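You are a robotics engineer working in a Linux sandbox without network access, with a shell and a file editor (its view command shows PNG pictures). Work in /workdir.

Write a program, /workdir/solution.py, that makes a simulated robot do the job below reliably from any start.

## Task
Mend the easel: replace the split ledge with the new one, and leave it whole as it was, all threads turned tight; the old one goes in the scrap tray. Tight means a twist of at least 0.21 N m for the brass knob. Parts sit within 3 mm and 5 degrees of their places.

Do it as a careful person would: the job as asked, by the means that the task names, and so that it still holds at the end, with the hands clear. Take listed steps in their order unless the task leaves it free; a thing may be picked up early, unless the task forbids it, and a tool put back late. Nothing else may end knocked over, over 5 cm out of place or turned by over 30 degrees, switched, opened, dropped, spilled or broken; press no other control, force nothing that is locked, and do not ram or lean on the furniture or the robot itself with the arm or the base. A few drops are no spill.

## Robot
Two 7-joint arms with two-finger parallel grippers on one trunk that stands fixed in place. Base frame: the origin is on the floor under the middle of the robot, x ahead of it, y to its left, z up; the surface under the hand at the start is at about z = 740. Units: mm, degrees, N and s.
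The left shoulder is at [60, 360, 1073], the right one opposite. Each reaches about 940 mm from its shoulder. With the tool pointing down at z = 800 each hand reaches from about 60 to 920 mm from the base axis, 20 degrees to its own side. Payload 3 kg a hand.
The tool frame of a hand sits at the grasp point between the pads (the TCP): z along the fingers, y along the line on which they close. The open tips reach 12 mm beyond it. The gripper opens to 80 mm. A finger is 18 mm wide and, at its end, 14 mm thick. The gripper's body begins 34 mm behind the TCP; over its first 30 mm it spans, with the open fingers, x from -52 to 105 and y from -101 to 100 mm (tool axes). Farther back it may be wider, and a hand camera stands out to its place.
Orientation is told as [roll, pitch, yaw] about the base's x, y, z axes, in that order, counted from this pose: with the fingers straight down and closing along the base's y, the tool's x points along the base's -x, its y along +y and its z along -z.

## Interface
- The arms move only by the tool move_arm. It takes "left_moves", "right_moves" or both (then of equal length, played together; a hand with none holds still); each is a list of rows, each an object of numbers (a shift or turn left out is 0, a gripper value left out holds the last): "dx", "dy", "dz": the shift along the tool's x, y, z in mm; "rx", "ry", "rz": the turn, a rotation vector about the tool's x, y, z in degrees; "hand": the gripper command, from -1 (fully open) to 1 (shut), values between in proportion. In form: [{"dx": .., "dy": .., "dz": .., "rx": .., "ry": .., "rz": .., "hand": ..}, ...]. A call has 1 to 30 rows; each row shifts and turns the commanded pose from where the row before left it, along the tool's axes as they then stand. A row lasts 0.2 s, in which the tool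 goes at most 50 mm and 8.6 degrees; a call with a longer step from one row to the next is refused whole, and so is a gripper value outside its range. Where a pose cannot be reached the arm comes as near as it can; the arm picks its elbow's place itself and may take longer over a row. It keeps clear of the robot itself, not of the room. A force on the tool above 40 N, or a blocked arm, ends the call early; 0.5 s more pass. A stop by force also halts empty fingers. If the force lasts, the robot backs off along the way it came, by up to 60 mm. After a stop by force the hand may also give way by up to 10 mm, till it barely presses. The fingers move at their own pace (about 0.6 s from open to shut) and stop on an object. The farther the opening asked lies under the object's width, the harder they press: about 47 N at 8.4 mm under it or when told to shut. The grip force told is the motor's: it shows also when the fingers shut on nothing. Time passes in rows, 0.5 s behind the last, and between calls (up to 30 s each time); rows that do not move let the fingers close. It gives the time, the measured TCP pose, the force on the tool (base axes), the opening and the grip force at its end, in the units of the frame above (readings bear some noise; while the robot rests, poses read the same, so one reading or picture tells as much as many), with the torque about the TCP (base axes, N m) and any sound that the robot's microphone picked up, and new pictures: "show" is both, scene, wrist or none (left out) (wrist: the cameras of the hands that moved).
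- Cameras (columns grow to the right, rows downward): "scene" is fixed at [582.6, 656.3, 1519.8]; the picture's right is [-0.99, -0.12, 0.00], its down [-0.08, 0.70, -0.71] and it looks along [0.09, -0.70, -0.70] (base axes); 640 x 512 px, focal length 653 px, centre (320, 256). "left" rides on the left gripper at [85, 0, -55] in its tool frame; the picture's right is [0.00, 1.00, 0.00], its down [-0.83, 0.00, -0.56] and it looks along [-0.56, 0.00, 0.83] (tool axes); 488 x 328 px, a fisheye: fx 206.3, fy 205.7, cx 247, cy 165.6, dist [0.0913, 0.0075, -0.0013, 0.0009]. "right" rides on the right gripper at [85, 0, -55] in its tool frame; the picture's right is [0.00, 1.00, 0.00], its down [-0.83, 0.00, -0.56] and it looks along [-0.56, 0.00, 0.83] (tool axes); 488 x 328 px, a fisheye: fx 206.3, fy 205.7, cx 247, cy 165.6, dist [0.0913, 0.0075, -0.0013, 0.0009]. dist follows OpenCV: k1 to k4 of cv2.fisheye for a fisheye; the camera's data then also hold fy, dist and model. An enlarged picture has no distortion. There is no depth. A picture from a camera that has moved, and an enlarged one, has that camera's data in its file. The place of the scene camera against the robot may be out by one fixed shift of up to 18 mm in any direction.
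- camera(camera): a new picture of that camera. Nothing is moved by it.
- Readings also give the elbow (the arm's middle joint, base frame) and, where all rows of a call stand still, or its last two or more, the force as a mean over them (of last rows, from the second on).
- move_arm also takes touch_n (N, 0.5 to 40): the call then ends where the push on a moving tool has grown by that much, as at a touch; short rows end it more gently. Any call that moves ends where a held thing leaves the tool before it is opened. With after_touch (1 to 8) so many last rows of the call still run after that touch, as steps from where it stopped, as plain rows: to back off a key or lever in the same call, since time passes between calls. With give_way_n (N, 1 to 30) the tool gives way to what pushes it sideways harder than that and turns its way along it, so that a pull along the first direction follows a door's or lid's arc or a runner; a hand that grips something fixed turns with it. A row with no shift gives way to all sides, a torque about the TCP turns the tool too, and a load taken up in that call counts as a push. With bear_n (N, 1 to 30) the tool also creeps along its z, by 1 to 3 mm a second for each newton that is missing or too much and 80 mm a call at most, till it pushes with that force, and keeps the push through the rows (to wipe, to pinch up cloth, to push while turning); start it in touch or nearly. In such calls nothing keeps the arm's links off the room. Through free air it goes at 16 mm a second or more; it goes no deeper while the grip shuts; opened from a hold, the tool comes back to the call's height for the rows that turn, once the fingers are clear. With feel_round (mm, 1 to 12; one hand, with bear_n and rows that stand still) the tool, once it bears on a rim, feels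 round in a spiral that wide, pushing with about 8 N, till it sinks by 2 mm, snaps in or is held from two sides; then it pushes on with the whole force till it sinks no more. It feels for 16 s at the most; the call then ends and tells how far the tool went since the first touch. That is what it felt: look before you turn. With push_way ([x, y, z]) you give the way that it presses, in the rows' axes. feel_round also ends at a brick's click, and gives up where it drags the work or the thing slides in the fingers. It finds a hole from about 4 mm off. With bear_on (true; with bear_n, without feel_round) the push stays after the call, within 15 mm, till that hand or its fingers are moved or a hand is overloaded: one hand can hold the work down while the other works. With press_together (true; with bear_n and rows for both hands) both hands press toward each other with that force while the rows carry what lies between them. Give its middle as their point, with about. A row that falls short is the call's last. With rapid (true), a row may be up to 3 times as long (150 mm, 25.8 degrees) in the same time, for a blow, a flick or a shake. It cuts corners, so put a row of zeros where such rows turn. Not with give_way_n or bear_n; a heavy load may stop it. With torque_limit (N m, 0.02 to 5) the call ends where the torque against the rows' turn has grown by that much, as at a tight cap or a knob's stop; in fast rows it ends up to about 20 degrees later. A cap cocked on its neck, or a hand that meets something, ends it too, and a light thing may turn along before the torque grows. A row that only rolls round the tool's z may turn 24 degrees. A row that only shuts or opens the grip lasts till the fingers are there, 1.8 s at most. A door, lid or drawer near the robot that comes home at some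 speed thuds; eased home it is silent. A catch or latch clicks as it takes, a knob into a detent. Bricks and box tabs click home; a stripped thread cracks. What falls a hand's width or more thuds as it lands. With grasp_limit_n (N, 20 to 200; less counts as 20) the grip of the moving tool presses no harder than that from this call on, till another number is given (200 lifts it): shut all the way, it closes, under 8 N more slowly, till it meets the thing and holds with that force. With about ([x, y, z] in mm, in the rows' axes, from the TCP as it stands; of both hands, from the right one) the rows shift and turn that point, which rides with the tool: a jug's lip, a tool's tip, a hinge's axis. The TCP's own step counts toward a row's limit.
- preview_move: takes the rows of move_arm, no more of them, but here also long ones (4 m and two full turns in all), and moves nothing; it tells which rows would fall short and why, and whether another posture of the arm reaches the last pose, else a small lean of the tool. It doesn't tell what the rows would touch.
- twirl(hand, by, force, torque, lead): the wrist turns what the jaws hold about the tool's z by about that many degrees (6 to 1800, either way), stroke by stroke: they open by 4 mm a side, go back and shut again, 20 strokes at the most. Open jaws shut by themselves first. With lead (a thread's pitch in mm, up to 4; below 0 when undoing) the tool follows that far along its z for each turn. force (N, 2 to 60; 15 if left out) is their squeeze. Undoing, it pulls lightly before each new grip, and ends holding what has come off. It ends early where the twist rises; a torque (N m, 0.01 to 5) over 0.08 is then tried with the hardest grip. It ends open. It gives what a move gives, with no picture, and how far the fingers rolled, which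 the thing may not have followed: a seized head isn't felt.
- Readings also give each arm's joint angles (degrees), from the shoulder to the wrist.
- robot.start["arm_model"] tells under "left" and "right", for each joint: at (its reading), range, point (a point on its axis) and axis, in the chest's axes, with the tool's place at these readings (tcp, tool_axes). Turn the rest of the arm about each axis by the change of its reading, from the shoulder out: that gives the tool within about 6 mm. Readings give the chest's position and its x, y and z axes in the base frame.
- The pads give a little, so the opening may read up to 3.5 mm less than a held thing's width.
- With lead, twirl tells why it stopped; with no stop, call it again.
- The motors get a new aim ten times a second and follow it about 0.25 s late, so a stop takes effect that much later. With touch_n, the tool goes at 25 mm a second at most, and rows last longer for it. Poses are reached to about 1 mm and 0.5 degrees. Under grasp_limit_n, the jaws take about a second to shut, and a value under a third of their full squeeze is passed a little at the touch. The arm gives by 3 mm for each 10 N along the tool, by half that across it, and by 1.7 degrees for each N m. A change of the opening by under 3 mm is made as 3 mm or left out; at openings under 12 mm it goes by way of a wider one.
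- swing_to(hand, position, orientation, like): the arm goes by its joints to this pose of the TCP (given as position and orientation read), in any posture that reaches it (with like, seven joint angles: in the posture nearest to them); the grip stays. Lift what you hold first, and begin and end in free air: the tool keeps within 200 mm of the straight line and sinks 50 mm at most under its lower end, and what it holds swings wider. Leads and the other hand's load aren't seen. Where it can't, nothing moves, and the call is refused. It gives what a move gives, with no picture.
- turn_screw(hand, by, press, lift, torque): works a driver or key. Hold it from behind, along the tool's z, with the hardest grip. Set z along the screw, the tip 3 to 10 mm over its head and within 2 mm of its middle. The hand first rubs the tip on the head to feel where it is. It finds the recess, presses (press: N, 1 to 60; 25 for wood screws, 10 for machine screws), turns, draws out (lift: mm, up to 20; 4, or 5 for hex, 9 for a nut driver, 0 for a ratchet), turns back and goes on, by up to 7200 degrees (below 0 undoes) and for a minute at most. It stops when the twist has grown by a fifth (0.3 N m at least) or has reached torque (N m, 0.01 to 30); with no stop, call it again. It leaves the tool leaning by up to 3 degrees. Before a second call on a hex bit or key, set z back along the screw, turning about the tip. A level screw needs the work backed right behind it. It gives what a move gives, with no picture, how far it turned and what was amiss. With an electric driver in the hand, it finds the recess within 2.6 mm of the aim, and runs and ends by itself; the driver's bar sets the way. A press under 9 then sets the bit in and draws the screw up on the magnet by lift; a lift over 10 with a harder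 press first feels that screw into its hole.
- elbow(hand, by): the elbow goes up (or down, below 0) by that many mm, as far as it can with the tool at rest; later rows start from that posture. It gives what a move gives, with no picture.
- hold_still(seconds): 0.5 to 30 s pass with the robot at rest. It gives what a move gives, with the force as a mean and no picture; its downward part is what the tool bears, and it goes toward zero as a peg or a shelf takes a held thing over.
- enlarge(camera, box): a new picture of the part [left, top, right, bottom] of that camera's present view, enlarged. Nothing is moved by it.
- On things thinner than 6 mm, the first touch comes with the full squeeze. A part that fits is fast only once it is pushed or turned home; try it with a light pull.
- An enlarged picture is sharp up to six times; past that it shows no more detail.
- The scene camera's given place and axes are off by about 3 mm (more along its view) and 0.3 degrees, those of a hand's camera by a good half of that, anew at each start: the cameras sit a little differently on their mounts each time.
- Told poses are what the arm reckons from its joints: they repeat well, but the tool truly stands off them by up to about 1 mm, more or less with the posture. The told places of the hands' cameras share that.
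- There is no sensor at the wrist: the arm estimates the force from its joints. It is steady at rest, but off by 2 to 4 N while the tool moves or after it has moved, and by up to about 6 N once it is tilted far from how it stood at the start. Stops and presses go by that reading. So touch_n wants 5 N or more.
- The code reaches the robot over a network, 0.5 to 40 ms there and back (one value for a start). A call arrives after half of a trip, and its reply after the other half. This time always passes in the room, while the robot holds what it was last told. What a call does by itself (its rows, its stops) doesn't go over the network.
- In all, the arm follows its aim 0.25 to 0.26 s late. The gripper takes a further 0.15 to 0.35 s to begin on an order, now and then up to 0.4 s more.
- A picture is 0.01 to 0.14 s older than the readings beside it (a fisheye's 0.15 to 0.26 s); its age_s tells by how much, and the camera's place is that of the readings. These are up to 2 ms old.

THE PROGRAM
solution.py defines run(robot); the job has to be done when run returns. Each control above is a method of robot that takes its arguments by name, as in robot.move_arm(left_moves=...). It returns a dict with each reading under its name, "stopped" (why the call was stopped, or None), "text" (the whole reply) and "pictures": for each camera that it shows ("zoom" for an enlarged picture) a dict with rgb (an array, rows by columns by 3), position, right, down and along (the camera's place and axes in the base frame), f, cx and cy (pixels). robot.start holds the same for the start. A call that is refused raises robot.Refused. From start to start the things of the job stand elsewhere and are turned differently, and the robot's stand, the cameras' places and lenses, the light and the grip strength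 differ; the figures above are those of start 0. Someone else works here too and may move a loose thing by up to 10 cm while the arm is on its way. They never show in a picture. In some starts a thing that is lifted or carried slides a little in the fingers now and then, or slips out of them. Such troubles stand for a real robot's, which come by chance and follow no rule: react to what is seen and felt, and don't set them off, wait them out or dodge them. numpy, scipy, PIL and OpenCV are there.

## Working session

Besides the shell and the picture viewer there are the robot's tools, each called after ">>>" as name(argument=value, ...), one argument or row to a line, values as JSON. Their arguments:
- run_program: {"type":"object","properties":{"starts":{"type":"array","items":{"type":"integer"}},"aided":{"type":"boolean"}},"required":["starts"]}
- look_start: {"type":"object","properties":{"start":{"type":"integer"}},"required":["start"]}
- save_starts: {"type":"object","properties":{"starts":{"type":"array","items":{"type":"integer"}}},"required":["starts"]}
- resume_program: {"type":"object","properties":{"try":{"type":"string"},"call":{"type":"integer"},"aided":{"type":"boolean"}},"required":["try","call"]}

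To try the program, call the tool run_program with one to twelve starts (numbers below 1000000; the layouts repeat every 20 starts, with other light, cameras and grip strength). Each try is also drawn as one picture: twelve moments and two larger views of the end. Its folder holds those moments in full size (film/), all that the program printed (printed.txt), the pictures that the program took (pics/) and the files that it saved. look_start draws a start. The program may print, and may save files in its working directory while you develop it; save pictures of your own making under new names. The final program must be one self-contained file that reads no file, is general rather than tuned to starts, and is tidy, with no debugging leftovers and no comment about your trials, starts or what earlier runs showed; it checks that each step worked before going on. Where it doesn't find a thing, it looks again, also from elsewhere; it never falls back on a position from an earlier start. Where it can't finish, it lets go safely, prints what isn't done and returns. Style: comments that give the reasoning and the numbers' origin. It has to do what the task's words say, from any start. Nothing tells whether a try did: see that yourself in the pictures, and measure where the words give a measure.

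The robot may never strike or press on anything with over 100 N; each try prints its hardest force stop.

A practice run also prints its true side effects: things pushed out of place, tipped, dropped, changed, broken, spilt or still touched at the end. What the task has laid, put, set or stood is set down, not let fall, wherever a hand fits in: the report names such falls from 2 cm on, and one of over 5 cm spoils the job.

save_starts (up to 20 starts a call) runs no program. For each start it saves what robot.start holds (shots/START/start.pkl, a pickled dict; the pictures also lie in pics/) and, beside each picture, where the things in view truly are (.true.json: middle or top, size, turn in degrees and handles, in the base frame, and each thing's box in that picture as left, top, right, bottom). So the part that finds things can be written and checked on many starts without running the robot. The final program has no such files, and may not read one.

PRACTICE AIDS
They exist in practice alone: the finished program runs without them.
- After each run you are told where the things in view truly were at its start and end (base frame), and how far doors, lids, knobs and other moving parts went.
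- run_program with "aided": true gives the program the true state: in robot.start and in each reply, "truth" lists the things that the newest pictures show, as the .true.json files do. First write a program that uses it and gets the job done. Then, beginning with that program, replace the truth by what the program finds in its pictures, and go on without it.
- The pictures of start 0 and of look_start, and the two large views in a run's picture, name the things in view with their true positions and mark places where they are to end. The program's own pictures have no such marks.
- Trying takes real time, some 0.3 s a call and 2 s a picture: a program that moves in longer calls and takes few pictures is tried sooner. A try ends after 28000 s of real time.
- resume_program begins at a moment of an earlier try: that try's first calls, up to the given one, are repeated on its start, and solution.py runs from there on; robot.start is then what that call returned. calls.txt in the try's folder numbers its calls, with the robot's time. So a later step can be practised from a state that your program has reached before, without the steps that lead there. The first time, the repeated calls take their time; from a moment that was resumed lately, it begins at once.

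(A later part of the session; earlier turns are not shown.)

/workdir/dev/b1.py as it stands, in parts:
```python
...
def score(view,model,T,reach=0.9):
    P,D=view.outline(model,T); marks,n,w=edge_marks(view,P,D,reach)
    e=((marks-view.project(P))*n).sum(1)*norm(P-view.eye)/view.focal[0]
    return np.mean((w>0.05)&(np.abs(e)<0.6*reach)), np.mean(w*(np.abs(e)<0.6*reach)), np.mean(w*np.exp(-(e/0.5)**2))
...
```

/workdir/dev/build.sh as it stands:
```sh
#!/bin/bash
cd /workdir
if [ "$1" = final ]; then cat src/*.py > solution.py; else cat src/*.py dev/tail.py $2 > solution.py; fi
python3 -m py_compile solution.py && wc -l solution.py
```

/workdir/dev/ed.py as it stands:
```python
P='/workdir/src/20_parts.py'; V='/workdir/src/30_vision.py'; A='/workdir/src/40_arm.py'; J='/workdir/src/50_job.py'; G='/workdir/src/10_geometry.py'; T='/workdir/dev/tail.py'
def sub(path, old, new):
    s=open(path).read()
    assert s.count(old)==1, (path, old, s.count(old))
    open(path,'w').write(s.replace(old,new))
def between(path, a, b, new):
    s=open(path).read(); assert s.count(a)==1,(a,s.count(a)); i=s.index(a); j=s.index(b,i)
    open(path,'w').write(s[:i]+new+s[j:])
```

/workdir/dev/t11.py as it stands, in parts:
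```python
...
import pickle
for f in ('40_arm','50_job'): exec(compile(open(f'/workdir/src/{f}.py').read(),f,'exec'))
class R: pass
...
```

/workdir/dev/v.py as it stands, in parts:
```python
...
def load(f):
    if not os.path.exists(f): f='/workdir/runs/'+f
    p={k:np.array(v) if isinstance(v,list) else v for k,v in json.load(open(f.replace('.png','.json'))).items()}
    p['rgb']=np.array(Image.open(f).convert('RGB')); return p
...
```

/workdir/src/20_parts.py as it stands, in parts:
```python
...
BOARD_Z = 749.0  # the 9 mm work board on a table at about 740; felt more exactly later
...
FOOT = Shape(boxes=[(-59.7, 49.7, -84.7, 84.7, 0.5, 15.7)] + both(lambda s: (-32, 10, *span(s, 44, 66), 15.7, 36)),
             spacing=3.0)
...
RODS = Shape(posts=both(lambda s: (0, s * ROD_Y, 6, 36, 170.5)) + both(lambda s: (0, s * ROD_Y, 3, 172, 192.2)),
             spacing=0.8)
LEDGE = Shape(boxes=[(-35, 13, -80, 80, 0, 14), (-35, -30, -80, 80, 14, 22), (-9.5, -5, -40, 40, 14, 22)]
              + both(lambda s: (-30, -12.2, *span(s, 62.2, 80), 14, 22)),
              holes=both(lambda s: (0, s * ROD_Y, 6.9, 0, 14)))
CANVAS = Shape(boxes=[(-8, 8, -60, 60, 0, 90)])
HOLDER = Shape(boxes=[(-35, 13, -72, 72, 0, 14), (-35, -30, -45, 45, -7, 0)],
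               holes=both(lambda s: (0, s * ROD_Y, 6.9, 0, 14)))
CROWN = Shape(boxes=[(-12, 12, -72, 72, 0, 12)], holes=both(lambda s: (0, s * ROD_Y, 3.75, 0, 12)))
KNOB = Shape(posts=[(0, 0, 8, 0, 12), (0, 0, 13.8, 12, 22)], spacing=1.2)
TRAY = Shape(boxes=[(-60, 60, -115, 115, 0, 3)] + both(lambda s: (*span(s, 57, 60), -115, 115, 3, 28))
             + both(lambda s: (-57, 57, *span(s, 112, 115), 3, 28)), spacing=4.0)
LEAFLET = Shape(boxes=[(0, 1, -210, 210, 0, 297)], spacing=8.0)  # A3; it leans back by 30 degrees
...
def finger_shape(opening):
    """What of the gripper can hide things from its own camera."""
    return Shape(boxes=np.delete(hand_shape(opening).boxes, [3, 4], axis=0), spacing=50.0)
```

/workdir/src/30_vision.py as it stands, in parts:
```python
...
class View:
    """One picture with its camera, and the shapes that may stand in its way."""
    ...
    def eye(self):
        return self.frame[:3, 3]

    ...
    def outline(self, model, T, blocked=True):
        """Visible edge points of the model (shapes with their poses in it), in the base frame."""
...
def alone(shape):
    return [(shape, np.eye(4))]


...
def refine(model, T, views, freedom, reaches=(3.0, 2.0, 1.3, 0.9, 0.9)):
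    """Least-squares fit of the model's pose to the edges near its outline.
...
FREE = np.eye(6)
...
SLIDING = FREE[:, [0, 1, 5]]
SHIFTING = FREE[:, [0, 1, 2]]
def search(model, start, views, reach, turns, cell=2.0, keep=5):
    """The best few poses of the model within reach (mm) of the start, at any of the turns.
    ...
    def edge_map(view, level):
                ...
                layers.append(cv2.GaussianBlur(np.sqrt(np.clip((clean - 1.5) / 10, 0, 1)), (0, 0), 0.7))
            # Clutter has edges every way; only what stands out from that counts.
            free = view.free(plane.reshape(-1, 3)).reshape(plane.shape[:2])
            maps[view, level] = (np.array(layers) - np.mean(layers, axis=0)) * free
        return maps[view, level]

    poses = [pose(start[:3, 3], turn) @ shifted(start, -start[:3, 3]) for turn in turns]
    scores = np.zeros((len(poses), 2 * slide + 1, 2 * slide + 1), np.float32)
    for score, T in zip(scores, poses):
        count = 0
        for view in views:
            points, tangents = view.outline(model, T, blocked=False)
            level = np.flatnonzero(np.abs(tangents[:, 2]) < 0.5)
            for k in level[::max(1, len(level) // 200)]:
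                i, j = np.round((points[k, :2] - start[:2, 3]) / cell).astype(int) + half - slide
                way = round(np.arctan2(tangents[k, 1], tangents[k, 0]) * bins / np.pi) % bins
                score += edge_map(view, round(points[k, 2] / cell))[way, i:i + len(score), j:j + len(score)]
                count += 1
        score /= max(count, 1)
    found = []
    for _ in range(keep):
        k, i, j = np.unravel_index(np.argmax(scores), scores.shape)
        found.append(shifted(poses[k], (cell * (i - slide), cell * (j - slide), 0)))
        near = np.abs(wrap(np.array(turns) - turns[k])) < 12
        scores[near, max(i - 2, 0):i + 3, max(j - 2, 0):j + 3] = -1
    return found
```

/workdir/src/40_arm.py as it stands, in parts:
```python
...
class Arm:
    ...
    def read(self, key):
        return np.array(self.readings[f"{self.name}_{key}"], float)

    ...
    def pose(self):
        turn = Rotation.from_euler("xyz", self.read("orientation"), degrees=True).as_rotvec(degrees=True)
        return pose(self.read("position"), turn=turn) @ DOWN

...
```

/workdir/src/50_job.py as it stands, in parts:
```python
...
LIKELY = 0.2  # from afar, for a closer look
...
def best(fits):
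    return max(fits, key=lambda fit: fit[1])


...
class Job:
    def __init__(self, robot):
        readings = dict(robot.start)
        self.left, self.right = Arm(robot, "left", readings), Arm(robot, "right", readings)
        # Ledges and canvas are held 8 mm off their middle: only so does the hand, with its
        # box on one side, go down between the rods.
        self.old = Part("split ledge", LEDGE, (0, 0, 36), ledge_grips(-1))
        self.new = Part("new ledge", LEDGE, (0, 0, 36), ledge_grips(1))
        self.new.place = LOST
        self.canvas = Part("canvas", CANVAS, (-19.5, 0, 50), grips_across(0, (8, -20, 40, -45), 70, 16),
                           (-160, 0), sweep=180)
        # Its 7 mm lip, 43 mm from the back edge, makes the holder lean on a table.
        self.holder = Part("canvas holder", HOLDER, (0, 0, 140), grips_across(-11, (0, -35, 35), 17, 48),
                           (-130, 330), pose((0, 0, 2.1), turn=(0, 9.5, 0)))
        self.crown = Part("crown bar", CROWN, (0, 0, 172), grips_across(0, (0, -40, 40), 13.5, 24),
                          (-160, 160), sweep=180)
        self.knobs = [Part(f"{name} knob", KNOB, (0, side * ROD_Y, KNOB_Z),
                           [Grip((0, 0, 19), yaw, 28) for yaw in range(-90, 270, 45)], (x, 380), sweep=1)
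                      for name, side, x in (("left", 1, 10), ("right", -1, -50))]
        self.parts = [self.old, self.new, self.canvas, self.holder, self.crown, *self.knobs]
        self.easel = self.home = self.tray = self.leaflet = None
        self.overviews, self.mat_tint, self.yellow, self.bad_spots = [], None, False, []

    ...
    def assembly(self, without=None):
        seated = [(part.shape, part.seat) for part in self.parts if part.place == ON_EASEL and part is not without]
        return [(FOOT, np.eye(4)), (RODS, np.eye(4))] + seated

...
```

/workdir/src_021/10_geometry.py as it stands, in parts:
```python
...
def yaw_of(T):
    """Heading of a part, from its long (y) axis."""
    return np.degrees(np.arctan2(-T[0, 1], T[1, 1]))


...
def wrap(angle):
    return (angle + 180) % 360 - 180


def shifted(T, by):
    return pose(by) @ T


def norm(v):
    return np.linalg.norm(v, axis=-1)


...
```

```bash
cd /workdir/dev && cat > b10.py <<'EOF'
import sys, pickle, numpy as np, time
src=''.join(open(f'/workdir/src/{f}').read() for f in ['10_geometry.py','20_parts.py','30_vision.py','40_arm.py','50_job.py'])
for a,b in eval(open(sys.argv[1]).read()) if len(sys.argv)>1 else []:
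    assert src.count(a)==1,a; src=src.replace(a,b)
exec(src)
SH={'new ledge':(LEDGE,np.eye(4),360),'canvas':(CANVAS,np.eye(4),180),'canvas holder':(HOLDER,pose((0,0,2.1),turn=(0,9.5,0)),360),'crown bar':(CROWN,np.eye(4),180),'left knob':(KNOB,np.eye(4),1),'right knob':(KNOB,np.eye(4),1),'split ledge':(LEDGE,np.eye(4),360)}
res={}
t0=time.time()
for s in 16,13,5,11:
    D=pickle.load(open(f'/workdir/runs/026_start{s}/over.pkl','rb'))
    for vi,d in enumerate(D['views']):
        for name,T in D['parts'].items():
            if name=='split ledge' or np.abs(T[:2,3]-d['centre'][:2]).max()>120: continue
            shape,rest,sweep=SH[name]
            bl=[(SH[n][0],P) for n,P in D['parts'].items() if n!=name]+[(TRAY,D['tray']),(FOOT,D['easel']),(RODS,D['easel']),(finger_shape(d['opening']),d['H'])]
            pic=dict(right=d['frame'][:3,0],down=d['frame'][:3,1],along=d['frame'][:3,2],position=d['frame'][:3,3],f=d['focal'][0],fy=d['focal'][1],cx=d['pp'][0],cy=d['pp'][1],rgb=d['rgb'])
            view=View(pic,[(a,b,1.5) for a,b in bl])
            model=alone(shape)
            vis=len(view.outline(model,T)[0])/max(len(view.outline(model,T,blocked=False)[0]),1)
            if vis<0.7: continue
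            centre=pose((*d['centre'][:2],D['easel'][2,3]),17.0)@rest
            freedom=SHIFTING if shape is KNOB else FREE
            cands=search(model,centre,[view],130,np.arange(-sweep/2,sweep/2,4))
            fits=[refine(model,G,[view],SLIDING,(5,3,2)) for G in cands]
            fits=[refine(model,G,[view],freedom,(3,2,1.5)) for G,_ in fits]
            def ok(G): return norm((G-T)[:2,3])<8 and (shape is KNOB or abs(wrap((yaw_of(G)-yaw_of(T))*360/sweep))<10)
            r0=next((i for i,G in enumerate(cands) if ok(G)),9)
            r=next((i for i,(G,sh) in enumerate(sorted(fits,key=lambda f:-f[1])) if ok(G) and sh>LIKELY),9)
            res.setdefault(name,[]).append(f"{r0}{r}")
for n,r in res.items(): print(n.ljust(14),' '.join(r))
A=[x for r in res.values() for x in r]
print('cand first',np.mean([x[0]=='0' for x in A]).round(2),'first',np.mean([x[1]=='0' for x in A]).round(2),'top2',np.mean([x[1] in '01' for x in A]).round(2),len(A),round(time.time()-t0))
EOF
timeout 570 python3 b10.py
```

```text
crown bar      00 10 00 00 99 30 99 99 30 10 30 99 99 00 10 10 99 20 00 99
canvas holder  00 00 00 00 00 00 99 00 00 00 00 01 00 00 00 00 00
right knob     00 00 00 00 00 00 01 00 00 00 00 00 00 00 00 00 00 00
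canvas         00 00 00 00 00 00 00 00 00 00 00 00
left knob      00 00 00 00 00 00 00 00
new ledge      00 00 00 00 00 00
cand first 0.8 first 0.88 top2 0.9 81 112
```

```bash
cd /workdir/dev && cat > vA.txt <<'EOF'
[("""            for k in level[::max(1, len(level) // 200)]:
""","""            level = level[::max(1, len(level) // 200)]
            ends = np.abs(tangents @ T[:3, 0]) > 0.7
            boost = min(np.sum(~ends[level]) / max(np.sum(ends[level]), 1), 4)
            for k in level:
                w = boost if ends[k] else 1
"""),
("score += edge_map(","score += w * edge_map("),
("count += 1","count += w")]
EOF
cat > vB.txt <<'EOF'
[("""        count = 0
        for view in views:
            points, tangents = view.outline(model, T, blocked=False)
""","""        sums, counts = np.zeros((2, *score.shape), np.float32), np.zeros((2, 1, 1))
        for view in views:
            points, tangents = view.outline(model, T, blocked=False)
"""),
("score += edge_map(","end = int(abs(tangents[k] @ T[:3, 0]) > 0.7)\n                sums[end] += edge_map("),
("count += 1","counts[end] += 1"),
("score /= max(count, 1)","mean = sums.sum(0) / max(counts.sum(), 1)\n        score += mean + 2 * ((sums + 4 * mean) / (counts + 4)).min(0)")]
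EOF
(timeout 570 python3 b10.py vA.txt > oA.txt &  timeout 570 python3 b10.py vB.txt > oB.txt; wait); cat oA.txt oB.txt
```

```text
crown bar      00 00 00 02 10 00 00 32 00 00 00 00 00 00 10 10 10 20 00 30
canvas holder  00 00 00 00 00 00 99 00 00 00 00 01 00 00 00 00 00
right knob     00 00 00 00 00 00 01 00 00 00 00 00 00 00 00 00 00 00
canvas         00 00 00 00 00 00 00 00 00 00 00 00
left knob      00 00 00 00 00 00 00 00
new ledge      00 00 00 00 00 00
cand first 0.9 first 0.94 top2 0.96 81 124
crown bar      00 00 10 01 10 00 00 21 00 00 00 00 00 00 10 10 10 20 00 20
canvas holder  00 00 00 00 00 00 00 00 00 00 00 01 00 00 00 00 00
right knob     00 00 00 00 00 00 01 00 00 00 00 00 00 00 00 00 00 00
canvas         00 00 00 00 00 00 00 00 00 00 00 00
left knob      00 00 00 00 00 00 00 00
new ledge      00 00 00 00 00 00
cand first 0.9 first 0.95 top2 1.0 81 123
```

```bash
cd /workdir/dev && cp -r ../src ../src_026 && cat > e10.py <<'EOF'
from ed import *
between(V,"    for score, T in zip(scores, poses):\n","    found = []\n    for _ in range(keep)",
'''    for score, T in zip(scores, poses):
        sums, counts = np.zeros((2, *score.shape), np.float32), np.zeros((2, 1, 1))
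        for view in views:
            points, tangents = view.outline(model, T, blocked=False)
            level = np.flatnonzero(np.abs(tangents[:, 2]) < 0.5)
            for k in level[::max(1, len(level) // 200)]:
                i, j = np.round((points[k, :2] - start[:2, 3]) / cell).astype(int) + half - slide
                way = round(np.arctan2(tangents[k, 1], tangents[k, 0]) * bins / np.pi) % bins
                end = int(abs(tangents[k] @ T[:3, 0]) > 0.7)
                sums[end] += edge_map(view, round(points[k, 2] / cell))[way, i:i + len(score), j:j + len(score)]
                counts[end] += 1
        # Any straight edge suits a bar's sides, so the worse of sides and ends counts most.
        mean = sums.sum(0) / max(counts.sum(), 1)
        score += mean + 2 * ((sums + 4 * mean) / (counts + 4)).min(0)
''')
sub(V,"max(j - 2, 0):j + 3] = -1","max(j - 2, 0):j + 3] = -np.inf")
EOF
python3 e10.py
cat > b11.py <<'EOF'
import sys, pickle, json, glob, numpy as np, time
d=sys.argv[1]
exec(''.join(open(f'/workdir/{d}/{f}').read() for f in ['10_geometry.py','20_parts.py','30_vision.py','40_arm.py','50_job.py']))
class R: pass
out=[]
for s in range(20):
    r=R(); r.start=pickle.load(open(f'/workdir/shots/{s}/start.pkl','rb'))
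    j=Job(r); model,start=j.assembly(),pose((600,10,BOARD_Z)); views=[j.left.lens,j.right.lens]
    T,share=best(refine(model,T,views,SLIDING,(6,4,3)) for T in search(model,start,views,220,np.arange(-40,41,5),cell=3))
    model=[(LEAFLET,pose(turn=(0,30,0)))]
    starts=[shifted(T,(230,y,0)) for y in range(-200,201,100)]
    g=[G for st in starts for G in search(model,st,views,70,np.arange(-30,31,2),cell=5,keep=2)]
    L,ls=best(refine(model,G,views,SLIDING,(20,14,10,7,5,5)) for G in g)
    print(s,T[:2,3].round(),round(yaw_of(T)),round(share,2),'|',(L-T)[:2,3].round(),round(yaw_of(L)),round(ls,2))
EOF
(timeout 570 python3 b11.py src > oA.txt &  timeout 570 python3 b11.py src_026 > oB.txt; wait); paste oA.txt oB.txt
```

```text
0 [672.  37.] 1 0.25 | [233.   6.] -11 0.76	0 [672.  36.] 0 0.26 | [233.   6.] -11 0.76
1 [672.  36.] 0 0.3 | [ 195. -110.] 17 0.58	1 [669.  42.] 1 0.33 | [ 199. -116.] 17 0.58
2 [573.  37.] 0 0.45 | [198. -76.] 9 0.58	2 [573.  37.] 0 0.45 | [198. -76.] 9 0.58
3 [671.  39.] 0 0.33 | [200. -39.] -7 0.5	3 [671.  37.] 0 0.34 | [200. -37.] -7 0.5
4 [720. -13.] 0 0.39 | [217. 121.] -8 0.83	4 [720. -13.] 0 0.39 | [217. 121.] -8 0.83
5 [471. -14.] 0 0.53 | [222. -58.] -11 0.63	5 [471. -14.] 0 0.53 | [222. -58.] -11 0.63
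6 [571. -16.] 0 0.59 | [228. -44.] 3 0.7	6 [571. -16.] 0 0.59 | [228. -44.] 3 0.7
7 [523.  36.] 0 0.4 | [210.  45.] -4 0.7	7 [523.  36.] 0 0.4 | [210.  45.] -4 0.7
8 [672.  35.] 0 0.47 | [174.  64.] 0 0.79	8 [672.  35.] 0 0.47 | [174.  64.] 0 0.79
9 [520.  39.] 0 0.41 | [236. -47.] -14 0.92	9 [520.  39.] 0 0.41 | [236. -47.] -14 0.92
10 [573. -16.] 0 0.54 | [208. -31.] -7 0.56	10 [573. -16.] 0 0.54 | [208. -31.] -7 0.56
11 [723.  35.] 0 0.29 | [179. -58.] 11 0.6	11 [723.  35.] 0 0.29 | [179. -58.] 11 0.6
12 [621.  33.] 0 0.42 | [238.  23.] 0 0.73	12 [621.  33.] 0 0.42 | [238.  23.] 0 0.73
13 [673. -14.] 0 0.34 | [202. -79.] -7 0.56	13 [673. -14.] 0 0.34 | [202. -79.] -7 0.56
14 [525.  34.] -1 0.38 | [219. -72.] -5 0.63	14 [525.  34.] -1 0.38 | [219. -72.] -5 0.63
15 [572.  35.] 0 0.54 | [241.  33.] 1 0.63	15 [572.  35.] 0 0.54 | [241.  33.] 1 0.63
16 [522.  34.] 0 0.53 | [202. 123.] -10 0.74	16 [522.  34.] 0 0.53 | [202. 123.] -10 0.74
17 [621.  38.] 0 0.48 | [199. -58.] 14 0.74	17 [621.  38.] 0 0.48 | [199. -58.] 14 0.73
18 [624. -16.] 0 0.51 | [237.  48.] -6 0.78	18 [624. -16.] 0 0.51 | [237.  48.] -6 0.78
19 [623.  40.] 1 0.44 | [203. -65.] -13 0.55	19 [623.  39.] 1 0.44 | [203. -65.] -13 0.55
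```

```bash
cd /workdir && dev/build.sh dev
```

```text
1478 solution.py
```

>>> run_program(
  starts=[20,21,23,24,25,27,28,30,34,36,33,39],
)

```text
start 20: the program ran to its end; ended at 1383 s after 871 calls; force stops 0; side effects: none; picture: runs/027_start20/film.png
truly, at the start (base frame, mm): new ledge middle [733.0, 212.0, 760.0], turned 150.0 degrees; little canvas middle [653.0, 35.0, 844.0], turned -90.0 degrees; canvas holder middle [661.0, 35.0, 892.0], turned -90.0 degrees; crown bar middle [672.0, 35.0, 927.0], turned -90.0 degrees; brass knob middle [672.0, 90.0, 945.0], turned -90.0 degrees; brass knob middle [672.0, -20.0, 945.0], turned -90.0 degrees; split ledge middle [661.0, 35.0, 796.0], turned -90.0 degrees; easel scrap top [567.0, -200.0, 753.0], turned -90.0 degrees
truly, at the end (base frame, mm): new ledge middle [664.0, 47.0, 796.0], turned -90.0 degrees; little canvas middle [656.0, 46.0, 844.0], turned -90.0 degrees; canvas holder middle [663.0, 46.0, 892.0], turned -90.0 degrees; crown bar middle [674.0, 46.0, 927.0], turned -90.0 degrees; brass knob middle [674.0, 102.0, 945.0], turned -65.0 degrees; brass knob middle [674.0, -8.0, 945.0], turned 136.0 degrees; split ledge middle [569.0, -201.0, 764.0], turned -90.0 degrees; easel scrap top [567.0, -201.0, 753.0], turned -90.0 degrees; scrap tray middle [567.0, -201.0, 763.0], turned -90.0 degrees; easel foot middle [669.0, 47.0, 845.0], turned -90.0 degrees; shirt tray middle [922.0, 555.0, 785.0], turned -90.0 degrees; yellow shirt middle [924.0, 559.0, 776.0], its own corners (two of the hem, then the upper outer ends) [[819.0, 544.0, 746.0], [908.0, 519.0, 746.0], [993.0, 498.0, 752.0], [853.0, 615.0, 745.0]], the middle of its top edge [1025.0, 609.0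, 752.0], 21% lying open; repair job board middle [627.0, 34.0, 744.0], turned -90.0 degrees; leaflet middle [1007.0, 23.0, 873.0], turned -102.0 degrees
Trying again: the left knob was no longer where it had been seen.
twist 0.08(24) 0.09(24) 0.33(8) 0.24(8)
twist -0.02(24) 0.16(24) 0.33(8) 0.36(8)
The easel is mended, and the split ledge lies in the scrap tray.
real 2140 cpu 110 calls 871 offs [1.2, 1.5, 0.9, 0.3]

start 21: the program ran to its end; ended at 1325 s after 819 calls; force stops 0; side effects: none; picture: runs/027_start21/film.png
truly, at the start (base frame, mm): new ledge middle [662.0, 224.0, 760.0], turned -8.0 degrees; little canvas middle [652.0, 35.0, 844.0], turned -90.0 degrees; canvas holder middle [661.0, 35.0, 892.0], turned -90.0 degrees; crown bar middle [672.0, 35.0, 927.0], turned -90.0 degrees; brass knob middle [672.0, 90.0, 945.0], turned -90.0 degrees; brass knob middle [672.0, -20.0, 945.0], turned -90.0 degrees; split ledge middle [661.0, 35.0, 796.0], turned -90.0 degrees; easel scrap top [567.0, -200.0, 753.0], turned -90.0 degrees; scrap tray middle [567.0, -200.0, 763.0], turned -90.0 degrees
truly, at the end (base frame, mm): new ledge middle [661.0, 40.0, 796.0], turned -96.0 degrees; little canvas middle [654.0, 42.0, 844.0], turned -96.0 degrees; canvas holder middle [661.0, 40.0, 892.0], turned -96.0 degrees; crown bar middle [671.0, 38.0, 927.0], turned -96.0 degrees; brass knob middle [677.0, 93.0, 945.0], turned 113.0 degrees; brass knob middle [666.0, -17.0, 945.0], turned 135.0 degrees; split ledge middle [572.0, -197.0, 764.0], turned -90.0 degrees; easel scrap top [567.0, -199.0, 753.0], turned -90.0 degrees; scrap tray middle [567.0, -199.0, 763.0], turned -90.0 degrees; easel foot middle [667.0, 39.0,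 845.0], turned -96.0 degrees; shirt tray middle [922.0, 555.0, 785.0], turned -90.0 degrees; yellow shirt middle [924.0, 559.0, 776.0], its own corners (two of the hem, then the upper outer ends) [[818.0, 544.0, 746.0], [907.0, 519.0, 746.0], [993.0, 498.0, 752.0], [853.0, 616.0, 745.0]], the middle of its top edge [1025.0, 610.0, 752.0], 21% lying open; leaflet middle [970.0, -55.0, 873.0], turned -73.0 degrees; repair job board middle [627.0, 36.0, 744.0], turned -90.0 degrees
twist 0.16(24) 0.35(8) 0.14(24) 0.33(8) 0.30(8)
twist 0.21(24) 0.31(8)
The easel is mended, and the split ledge lies in the scrap tray.
real 2136 cpu 92 calls 819 offs [0.9, 1.7, 0.5, 0.2]

start 23: the program ran to its end; ended at 1246 s after 788 calls; force stops 0; side effects: none; picture: runs/027_start23/film.png
truly, at the start (base frame, mm): new ledge middle [751.0, 223.0, 760.0], turned -116.0 degrees; little canvas middle [652.0, 35.0, 844.0], turned -90.0 degrees; canvas holder middle [661.0, 35.0, 892.0], turned -90.0 degrees; crown bar middle [672.0, 35.0, 927.0], turned -90.0 degrees; brass knob middle [672.0, 90.0, 945.0], turned -90.0 degrees; brass knob middle [672.0, -20.0, 945.0], turned -90.0 degrees; split ledge middle [661.0, 35.0, 796.0], turned -90.0 degrees; easel scrap top [567.0, -200.0, 753.0], turned -90.0 degrees; scrap tray middle [567.0, -200.0, 763.0], turned -90.0 degrees; easel foot middle [667.0, 35.0, 845.0], turned -90.0 degrees
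truly, at the end (base frame, mm): new ledge middle [649.0, 43.0, 796.0], turned -101.0 degrees; little canvas middle [641.0, 45.0, 844.0], turned -101.0 degrees; canvas holder middle [649.0, 42.0, 892.0], turned -101.0 degrees; crown bar middle [660.0, 40.0, 927.0], turned -101.0 degrees; brass knob middle [670.0, 94.0, 945.0], turned -67.0 degrees; brass knob middle [650.0, -14.0, 945.0], turned 131.0 degrees; split ledge middle [572.0, -198.0, 764.0], turned -90.0 degrees; easel scrap top [567.0, -199.0, 753.0], turned -90.0 degrees; scrap tray middle [567.0, -199.0, 763.0], turned -90.0 degrees; easel foot middle [655.0, 41.0, 845.0], turned -101.0 degrees; shirt tray middle [922.0, 555.0, 785.0], turned -90.0 degrees; yellow shirt middle [924.0, 559.0, 776.0], its own corners (two of the hem, then the upper outer ends) [[818.0, 544.0, 746.0], [907.0, 519.0, 746.0], [993.0, 498.0, 752.0], [853.0, 616.0, 745.0]], the middle of its top edge [1025.0, 610.0, 752.0], 21% lying open; repair job board middle [627.0, 36.0, 744.0], turned -90.0 degrees; leaflet middle [976.0, -19.0, 873.0], turned -97.0 degrees
twist -0.04(24) 0.12(24) 0.32(8) 0.31(8)
twist 0.25(24) 0.29(8)
The easel is mended, and the split ledge lies in the scrap tray.
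real 1979 cpu 102 calls 788 offs [0.2, 0.5, 0.1, 0.8]

start 24: the program ran to its end; ended at 1406 s after 877 calls; force stops 0; side effects: none; picture: runs/027_start24/film.png
truly, at the start (base frame, mm): new ledge middle [721.0, 179.0, 760.0], turned 136.0 degrees; little canvas middle [703.0, -15.0, 844.0], turned -90.0 degrees; canvas holder middle [711.0, -15.0, 892.0], turned -90.0 degrees; crown bar middle [722.0, -15.0, 927.0], turned -90.0 degrees; brass knob middle [722.0, 40.0, 945.0], turned -90.0 degrees; brass knob middle [722.0, -70.0, 945.0], turned -90.0 degrees; split ledge middle [711.0, -15.0, 796.0], turned -90.0 degrees; easel scrap top [617.0, -250.0, 753.0], turned -90.0 degrees; scrap tray middle [617.0, -250.0, 763.0], turned -90.0 degrees
truly, at the end (base frame, mm): new ledge middle [720.0, -21.0, 796.0], turned -93.0 degrees; little canvas middle [712.0, -21.0, 844.0], turned -93.0 degrees; canvas holder middle [720.0, -21.0, 892.0], turned -93.0 degrees; crown bar middle [730.0, -22.0, 927.0], turned -93.0 degrees; brass knob middle [733.0, 33.0, 945.0], turned -65.0 degrees; brass knob middle [727.0, -77.0, 945.0], turned -44.0 degrees; split ledge middle [621.0, -251.0, 764.0], turned -90.0 degrees; easel scrap top [617.0, -250.0, 753.0], turned -90.0 degrees; scrap tray middle [617.0, -250.0, 763.0], turned -90.0 degrees; easel foot middle [725.0, -21.0, 845.0], turned -93.0 degrees; shirt tray middle [972.0, 505.0, 785.0], turned -90.0 degrees; yellow shirt middle [974.0, 509.0, 776.0], its own corners (two of the hem, then the upper outer ends) [[869.0, 494.0, 746.0], [957.0, 470.0, 746.0], [1043.0, 448.0, 752.0], [903.0, 566.0, 745.0]], the middle of its top edge [1075.0, 560.0, 752.0], 21% lying open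; leaflet middle [1043.0, 94.0, 873.0], turned -99.0 degrees; repair job board middle [677.0, -15.0, 744.0], turned -90.0 degrees
Trying again: something was in the way to the crown bar.
twist 0.20(24) 0.32(8) 0.29(8)
twist -0.04(24) 0.26(24) 0.36(8)
Trying again: the left arm fell short of its aim.
twist 0.23(8)
The easel is mended, and the split ledge lies in the scrap tray.
real 2304 cpu 129 calls 877 offs [0.4, 0.6, 0.2, 0.2]

start 25: the program ran to its end; ended at 1234 s after 779 calls; force stops 0; side effects: none; picture: runs/027_start25/film.png
truly, at the start (base frame, mm): new ledge middle [564.0, 201.0, 760.0], turned 45.0 degrees; little canvas middle [453.0, -15.0, 844.0], turned -90.0 degrees; canvas holder middle [461.0, -15.0, 892.0], turned -90.0 degrees; crown bar middle [472.0, -15.0, 927.0], turned -90.0 degrees; brass knob middle [472.0, 40.0, 945.0], turned -90.0 degrees; brass knob middle [472.0, -70.0, 945.0], turned -90.0 degrees; split ledge middle [461.0, -15.0, 796.0], turned -90.0 degrees; easel scrap top [367.0, -250.0, 753.0], turned -90.0 degrees; scrap tray middle [367.0, -250.0, 763.0], turned -90.0 degrees
truly, at the end (base frame, mm): new ledge middle [459.0, -11.0, 796.0], turned -93.0 degrees; little canvas middle [451.0, -9.0, 844.0], turned -93.0 degrees; canvas holder middle [459.0, -11.0, 892.0], turned -94.0 degrees; crown bar middle [469.0, -13.0, 927.0], turned -94.0 degrees; brass knob middle [473.0, 43.0, 945.0], turned -45.0 degrees; brass knob middle [466.0, -67.0, 945.0], turned 152.0 degrees; split ledge middle [371.0, -249.0, 764.0], turned -91.0 degrees; easel scrap top [367.0, -249.0, 753.0], turned -90.0 degrees; scrap tray middle [367.0, -249.0, 763.0], turned -90.0 degrees; easel foot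 middle [464.0, -12.0, 845.0], turned -93.0 degrees; shirt tray middle [722.0, 505.0, 785.0], turned -90.0 degrees; yellow shirt middle [724.0, 509.0, 776.0], its own corners (two of the hem, then the upper outer ends) [[619.0, 494.0, 746.0], [707.0, 469.0, 746.0], [793.0, 448.0, 752.0], [653.0, 565.0, 745.0]], the middle of its top edge [825.0, 560.0, 752.0], 21% lying open; repair job board middle [427.0, -14.0, 744.0], turned -90.0 degrees; leaflet middle [792.0, -88.0, 873.0], turned -101.0 degrees
twist 0.15(24) 0.23(10) 0.31(8)
twist -0.18(24) 0.34(8) 0.28(8)
The easel is mended, and the split ledge lies in the scrap tray.
real 2037 cpu 79 calls 779 offs [0.1, 1.7, 0.5, 0.3]

start 27: the program ran to its end; ended at 1360 s after 879 calls; force stops 0; side effects: none; picture: runs/027_start27/film.png
truly, at the start (base frame, mm): new ledge middle [578.0, 268.0, 760.0], turned 139.0 degrees; little canvas middle [502.0, 35.0, 844.0], turned -90.0 degrees; canvas holder middle [511.0, 35.0, 892.0], turned -90.0 degrees; crown bar middle [522.0, 35.0, 927.0], turned -90.0 degrees; brass knob middle [522.0, 90.0, 945.0], turned -90.0 degrees; brass knob middle [522.0, -20.0, 945.0], turned -90.0 degrees; split ledge middle [511.0, 35.0, 796.0], turned -90.0 degrees; easel scrap top [417.0, -200.0, 753.0], turned -90.0 degrees; easel foot middle [517.0, 35.0, 845.0], turned -90.0 degrees; repair job board middle [477.0, 35.0, 744.0], turned -90.0 degrees; leaflet middle [829.0, 75.0, 873.0], turned -94.0 degrees
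truly, at the end (base frame, mm): new ledge middle [515.0, 37.0, 796.0], turned -92.0 degrees; little canvas middle [507.0, 39.0, 844.0], turned -92.0 degrees; canvas holder middle [514.0, 37.0, 892.0], turned -93.0 degrees; crown bar middle [525.0, 35.0, 927.0], turned -92.0 degrees; brass knob middle [527.0, 91.0, 945.0], turned 135.0 degrees; brass knob middle [523.0, -19.0, 945.0], turned 142.0 degrees; split ledge middle [423.0, -198.0, 764.0], turned -90.0 degrees; easel scrap top [418.0, -199.0, 753.0], turned -90.0 degrees; scrap tray middle [418.0, -199.0, 763.0], turned -90.0 degrees; shirt tray middle [772.0, 555.0, 785.0], turned -90.0 degrees; yellow shirt middle [774.0, 559.0, 776.0], its own corners (two of the hem, then the upper outer ends) [[668.0, 544.0, 746.0], [757.0, 519.0, 746.0], [843.0, 498.0, 752.0], [703.0, 615.0, 745.0]], the middle of its top edge [875.0, 610.0, 752.0], 21% lying open; easel foot middle [520.0, 36.0, 845.0], turned -92.0 degrees; repair job board middle [478.0, 36.0, 744.0], turned -90.0 degrees; leaflet middle [829.0, 75.0, 873.0], turned -94.0 degrees
twist -0.01(24) 0.02(24) 0.04(24) 0.29(8) 0.31(8)
twist -0.02(24) 0.15(24) 0.35(8) 0.33(8)
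The easel is mended, and the split ledge lies in the scrap tray.
real 2131 cpu 92 calls 879 offs [0.2, 1.1, 0.3, 0.7]

start 28: the program ran to its end; ended at 1339 s after 847 calls; force stops 0; side effects: none; picture: runs/027_start28/film.png
truly, at the start (base frame, mm): new ledge middle [703.0, 201.0, 760.0], turned -170.0 degrees; little canvas middle [653.0, 35.0, 844.0], turned -90.0 degrees; canvas holder middle [661.0, 35.0, 892.0], turned -90.0 degrees; crown bar middle [672.0, 35.0, 927.0], turned -90.0 degrees; brass knob middle [672.0, 90.0, 945.0], turned -90.0 degrees; brass knob middle [672.0, -20.0, 945.0], turned -90.0 degrees; split ledge middle [661.0, 35.0, 796.0], turned -90.0 degrees; easel scrap top [567.0, -200.0, 753.0], turned -90.0 degrees; scrap tray middle [567.0, -200.0, 763.0], turned -90.0 degrees
truly, at the end (base frame, mm): new ledge middle [666.0, 33.0, 796.0], turned -91.0 degrees; little canvas middle [657.0, 32.0, 844.0], turned -91.0 degrees; canvas holder middle [665.0, 33.0, 892.0], turned -91.0 degrees; crown bar middle [676.0, 33.0, 927.0], turned -92.0 degrees; brass knob middle [678.0, 89.0, 945.0], turned 123.0 degrees; brass knob middle [675.0, -21.0, 945.0], turned 133.0 degrees; split ledge middle [571.0, -203.0, 764.0], turned -90.0 degrees; easel scrap top [567.0, -202.0, 753.0], turned -90.0 degrees; scrap tray middle [567.0, -202.0, 763.0], turned -90.0 degrees; easel foot middle [671.0, 34.0, 845.0], turned -92.0 degrees; shirt tray middle [922.0, 555.0, 785.0], turned -90.0 degrees; yellow shirt middle [924.0, 559.0, 776.0], its own corners (two of the hem, then the upper outer ends) [[819.0, 544.0, 746.0], [908.0, 519.0, 746.0], [993.0, 498.0, 752.0], [853.0, 615.0, 745.0]], the middle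 of its top edge [1025.0, 609.0, 752.0], 21% lying open; leaflet middle [945.0, 100.0, 873.0], turned -90.0 degrees; repair job board middle [627.0, 33.0, 744.0], turned -90.0 degrees
Trying again: the new ledge stopped +54 mm from the height of its seat.
twist -0.01(24) 0.19(24) 0.37(8) 0.28(8)
twist -0.01(24) 0.11(24) 0.30(8) 0.26(8)
The easel is mended, and the split ledge lies in the scrap tray.
real 2120 cpu 106 calls 847 offs [0.1, 0.9, 0.4, 0.3]

start 30: the program ran to its end; ended at 1280 s after 828 calls; force stops 0; side effects: none; picture: runs/027_start30/film.png
truly, at the start (base frame, mm): new ledge middle [674.0, 201.0, 760.0], turned -80.0 degrees; little canvas middle [553.0, -15.0, 844.0], turned -90.0 degrees; canvas holder middle [561.0, -15.0, 892.0], turned -90.0 degrees; crown bar middle [572.0, -15.0, 927.0], turned -90.0 degrees; brass knob middle [572.0, 40.0, 945.0], turned -90.0 degrees; brass knob middle [572.0, -70.0, 945.0], turned -90.0 degrees; split ledge middle [561.0, -15.0, 796.0], turned -90.0 degrees; easel scrap top [467.0, -250.0, 753.0], turned -90.0 degrees; scrap tray middle [467.0, -250.0, 763.0], turned -90.0 degrees; easel foot middle [567.0, -15.0, 845.0], turned -90.0 degrees
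truly, at the end (base frame, mm): new ledge middle [555.0, -14.0, 796.0], turned -91.0 degrees; little canvas middle [547.0, -14.0, 844.0], turned -91.0 degrees; canvas holder middle [555.0, -13.0, 892.0], turned -91.0 degrees; crown bar middle [566.0, -14.0, 927.0], turned -91.0 degrees; brass knob middle [567.0, 41.0, 945.0], turned 139.0 degrees; brass knob middle [565.0, -69.0, 945.0], turned 145.0 degrees; split ledge middle [470.0, -249.0, 764.0], turned -91.0 degrees; easel scrap top [467.0, -250.0, 753.0], turned -90.0 degrees; scrap tray middle [467.0, -250.0, 763.0], turned -90.0 degrees; shirt tray middle [822.0, 505.0, 785.0], turned -90.0 degrees; yellow shirt middle [824.0, 509.0, 776.0], its own corners (two of the hem, then the upper outer ends) [[719.0, 494.0, 746.0], [807.0, 469.0, 746.0], [893.0, 448.0, 752.0], [753.0, 565.0, 745.0]], the middle of its top edge [925.0, 560.0, 752.0], 21% lying open; easel foot middle [561.0, -14.0, 845.0], turned -91.0 degrees; repair job board middle [527.0, -15.0, 744.0], turned -90.0 degrees; leaflet middle [880.0, -55.0, 873.0], turned -97.0 degrees
twist 0.07(24) 0.13(24) 0.29(8) 0.36(8)
twist 0.05(24) 0.16(24) 0.28(8) 0.31(8)
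The easel is mended, and the split ledge lies in the scrap tray.
real 2024 cpu 94 calls 828 offs [0.1, 2.5, 0.3, 0.3]

start 34: the program ran to its end; ended at 1362 s after 880 calls; force stops 0; side effects: none; picture: runs/027_start34/film.png
truly, at the start (base frame, mm): new ledge middle [646.0, 101.0, 759.0], turned 74.0 degrees; little canvas middle [503.0, 35.0, 844.0], turned -90.0 degrees; canvas holder middle [511.0, 35.0, 892.0], turned -90.0 degrees; crown bar middle [522.0, 35.0, 927.0], turned -90.0 degrees; brass knob middle [522.0, 90.0, 945.0], turned -90.0 degrees; brass knob middle [522.0, -20.0, 945.0], turned -90.0 degrees; split ledge middle [511.0, 35.0, 796.0], turned -90.0 degrees; easel scrap top [417.0, -200.0, 753.0], turned -90.0 degrees; scrap tray middle [417.0, -200.0, 763.0], turned -90.0 degrees; easel foot middle [517.0, 35.0, 845.0], turned -90.0 degrees
truly, at the end (base frame, mm): new ledge middle [517.0, 40.0, 796.0], turned -97.0 degrees; little canvas middle [509.0, 40.0, 844.0], turned -97.0 degrees; canvas holder middle [516.0, 40.0, 892.0], turned -97.0 degrees; crown bar middle [527.0, 38.0, 927.0], turned -97.0 degrees; brass knob middle [534.0, 93.0, 945.0], turned 131.0 degrees; brass knob middle [521.0, -16.0, 945.0], turned -44.0 degrees; split ledge middle [421.0, -200.0, 764.0], turned -90.0 degrees; easel scrap top [418.0, -200.0, 753.0], turned -90.0 degrees; scrap tray middle [418.0, -200.0, 763.0], turned -90.0 degrees; easel foot middle [522.0, 39.0, 845.0], turned -97.0 degrees; shirt tray middle [772.0, 555.0, 785.0], turned -90.0 degrees; yellow shirt middle [774.0, 559.0, 776.0], its own corners (two of the hem, then the upper outer ends) [[669.0, 544.0, 746.0], [758.0, 519.0, 746.0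], [843.0, 498.0, 752.0], [703.0, 615.0, 745.0]], the middle of its top edge [875.0, 609.0, 752.0], 21% lying open; repair job board middle [478.0, 35.0, 744.0], turned -90.0 degrees; leaflet middle [840.0, -46.0, 873.0], turned -97.0 degrees
twist
Trying again: the left knob was no longer where it had been seen.
twist 0.04(24) 0.00(24) 0.02(24) 0.26(8) 0.27(8)
twist 0.00(24) 0.12(24) 0.38(8) 0.22(8)
The easel is mended, and the split ledge lies in the scrap tray.
real 2141 cpu 94 calls 880 offs [1.0, 1.3, 0.2, 0.1]

start 36: the program ran to its end; ended at 1209 s after 741 calls; force stops 0; side effects: none; picture: runs/027_start36/film.png
truly, at the start (base frame, mm): new ledge middle [609.0, 200.0, 760.0], turned 90.0 degrees; little canvas middle [502.0, 35.0, 844.0], turned -90.0 degrees; canvas holder middle [511.0, 35.0, 892.0], turned -90.0 degrees; crown bar middle [522.0, 35.0, 927.0], turned -90.0 degrees; brass knob middle [522.0, 90.0, 945.0], turned -90.0 degrees; brass knob middle [522.0, -20.0, 945.0], turned -90.0 degrees; split ledge middle [511.0, 35.0, 796.0], turned -90.0 degrees; easel scrap top [417.0, -200.0, 753.0], turned -90.0 degrees; leaflet middle [821.0, 142.0, 873.0], turned -100.0 degrees
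truly, at the end (base frame, mm): new ledge middle [515.0, 32.0, 796.0], turned -94.0 degrees; little canvas middle [507.0, 32.0, 844.0], turned -94.0 degrees; canvas holder middle [515.0, 33.0, 892.0], turned -93.0 degrees; crown bar middle [526.0, 32.0, 927.0], turned -94.0 degrees; brass knob middle [529.0, 87.0, 945.0], turned 132.0 degrees; brass knob middle [522.0, -23.0, 945.0], turned 139.0 degrees; split ledge middle [420.0, -200.0, 764.0], turned -90.0 degrees; easel scrap top [417.0, -201.0, 753.0], turned -90.0 degrees; scrap tray middle [417.0, -201.0, 763.0], turned -90.0 degrees; leaflet middle [821.0, 142.0, 873.0], turned -100.0 degrees; easel foot middle [521.0, 32.0, 845.0], turned -94.0 degrees; shirt tray middle [772.0, 555.0, 785.0], turned -90.0 degrees; yellow shirt middle [774.0, 559.0, 776.0], its own corners (two of the hem, then the upper outer ends) [[668.0, 544.0, 746.0], [757.0, 519.0, 746.0], [843.0, 498.0, 752.0], [703.0, 615.0, 745.0]], the middle of its top edge [875.0, 610.0, 752.0], 21% lying open; repair job board middle [477.0, 34.0, 744.0], turned -90.0 degrees
twist 0.21(23) 0.36(8)
twist 0.23(23) 0.24(8)
The easel is mended, and the split ledge lies in the scrap tray.
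real 2001 cpu 107 calls 741 offs [0.1, 1.2, 0.2, 0.4]

start 33: the program ran to its end; ended at 1285 s after 807 calls; force stops 0; side effects: none; picture: runs/027_start33/film.png
truly, at the start (base frame, mm): new ledge middle [701.0, 208.0, 760.0], turned 38.0 degrees; little canvas middle [653.0, -15.0, 844.0], turned -90.0 degrees; canvas holder middle [661.0, -15.0, 892.0], turned -90.0 degrees; crown bar middle [672.0, -15.0, 927.0], turned -90.0 degrees; brass knob middle [672.0, 40.0, 945.0], turned -90.0 degrees; brass knob middle [672.0, -70.0, 945.0], turned -90.0 degrees; split ledge middle [661.0, -15.0, 796.0], turned -90.0 degrees; easel scrap top [567.0, -250.0, 753.0], turned -90.0 degrees; scrap tray middle [567.0, -250.0, 763.0], turned -90.0 degrees; easel foot middle [667.0, -15.0, 845.0], turned -90.0 degrees; repair job board middle [627.0, -15.0, 744.0], turned -90.0 degrees
truly, at the end (base frame, mm): new ledge middle [661.0, -17.0, 796.0], turned -93.0 degrees; little canvas middle [654.0, -16.0, 844.0], turned -93.0 degrees; canvas holder middle [661.0, -17.0, 892.0], turned -94.0 degrees; crown bar middle [672.0, -19.0, 927.0], turned -94.0 degrees; brass knob middle [675.0, 37.0, 945.0], turned 127.0 degrees; brass knob middle [669.0, -73.0, 945.0], turned 132.0 degrees; split ledge middle [573.0, -251.0, 764.0], turned -90.0 degrees; easel scrap top [567.0, -248.0, 753.0], turned -90.0 degrees; scrap tray middle [567.0, -248.0, 763.0], turned -90.0 degrees; easel foot middle [667.0, -18.0, 845.0], turned -93.0 degrees; shirt tray middle [922.0, 505.0, 785.0], turned -90.0 degrees; yellow shirt middle [924.0, 509.0, 776.0], its own corners (two of the hem, then the upper outer ends) [[819.0, 494.0, 746.0], [907.0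, 469.0, 746.0], [993.0, 448.0, 752.0], [853.0, 566.0, 745.0]], the middle of its top edge [1025.0, 560.0, 752.0], 21% lying open; leaflet middle [974.0, -104.0, 873.0], turned -98.0 degrees; repair job board middle [627.0, -13.0, 744.0], turned -90.0 degrees
Trying again: the crown bar was no longer where it had been seen.
twist -0.08(24) 0.33(8) 0.32(8)
twist 0.18(24) 0.38(8) 0.37(8)
The easel is mended, and the split ledge lies in the scrap tray.
real 1997 cpu 91 calls 807 offs [0.3, 0.8, 0.4, 0.3]

start 39: the program ran to its end; ended at 1357 s after 861 calls; force stops 0; side effects: none; picture: runs/027_start39/film.png
truly, at the start (base frame, mm): new ledge middle [579.0, 217.0, 760.0], turned -30.0 degrees; little canvas middle [602.0, 35.0, 844.0], turned -90.0 degrees; canvas holder middle [611.0, 35.0, 892.0], turned -90.0 degrees; crown bar middle [622.0, 35.0, 927.0], turned -90.0 degrees; brass knob middle [622.0, 90.0, 945.0], turned -90.0 degrees; brass knob middle [622.0, -20.0, 945.0], turned -90.0 degrees; split ledge middle [611.0, 35.0, 796.0], turned -90.0 degrees; easel scrap top [517.0, -200.0, 753.0], turned -90.0 degrees; scrap tray middle [517.0, -200.0, 763.0], turned -90.0 degrees; easel foot middle [617.0, 35.0, 845.0], turned -90.0 degrees; repair job board middle [577.0, 35.0, 744.0], turned -90.0 degrees
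truly, at the end (base frame, mm): new ledge middle [613.0, 35.0, 796.0], turned -91.0 degrees; little canvas middle [605.0, 34.0, 844.0], turned -91.0 degrees; canvas holder middle [613.0, 35.0, 892.0], turned -91.0 degrees; crown bar middle [623.0, 35.0, 927.0], turned -91.0 degrees; brass knob middle [624.0, 90.0, 945.0], turned 129.0 degrees; brass knob middle [623.0, -20.0, 945.0], turned 136.0 degrees; split ledge middle [521.0, -202.0, 764.0], turned -90.0 degrees; easel scrap top [517.0, -201.0, 753.0], turned -90.0 degrees; scrap tray middle [517.0, -201.0, 763.0], turned -90.0 degrees; easel foot middle [618.0, 36.0, 845.0], turned -91.0 degrees; shirt tray middle [872.0, 555.0, 785.0], turned -90.0 degrees; yellow shirt middle [874.0, 559.0, 776.0], its own corners (two of the hem, then the upper outer ends) [[768.0, 544.0, 746.0], [857.0, 519.0, 746.0], [943.0, 498.0, 752.0], [803.0, 615.0, 745.0]], the middle of its top edge [975.0, 610.0, 752.0], 21% lying open; leaflet middle [920.0, -52.0, 873.0], turned -103.0 degrees; repair job board middle [577.0, 34.0, 744.0], turned -90.0 degrees
twist -0.01(24) -0.01(24) 0.14(24) 0.33(8) 0.32(8)
twist 0.02(24) 0.12(24) 0.31(8) 0.25(8)
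The easel is mended, and the split ledge lies in the scrap tray.
real 2151 cpu 106 calls 861 offs [0.2, 1.1, 0.5, 0.4]
```

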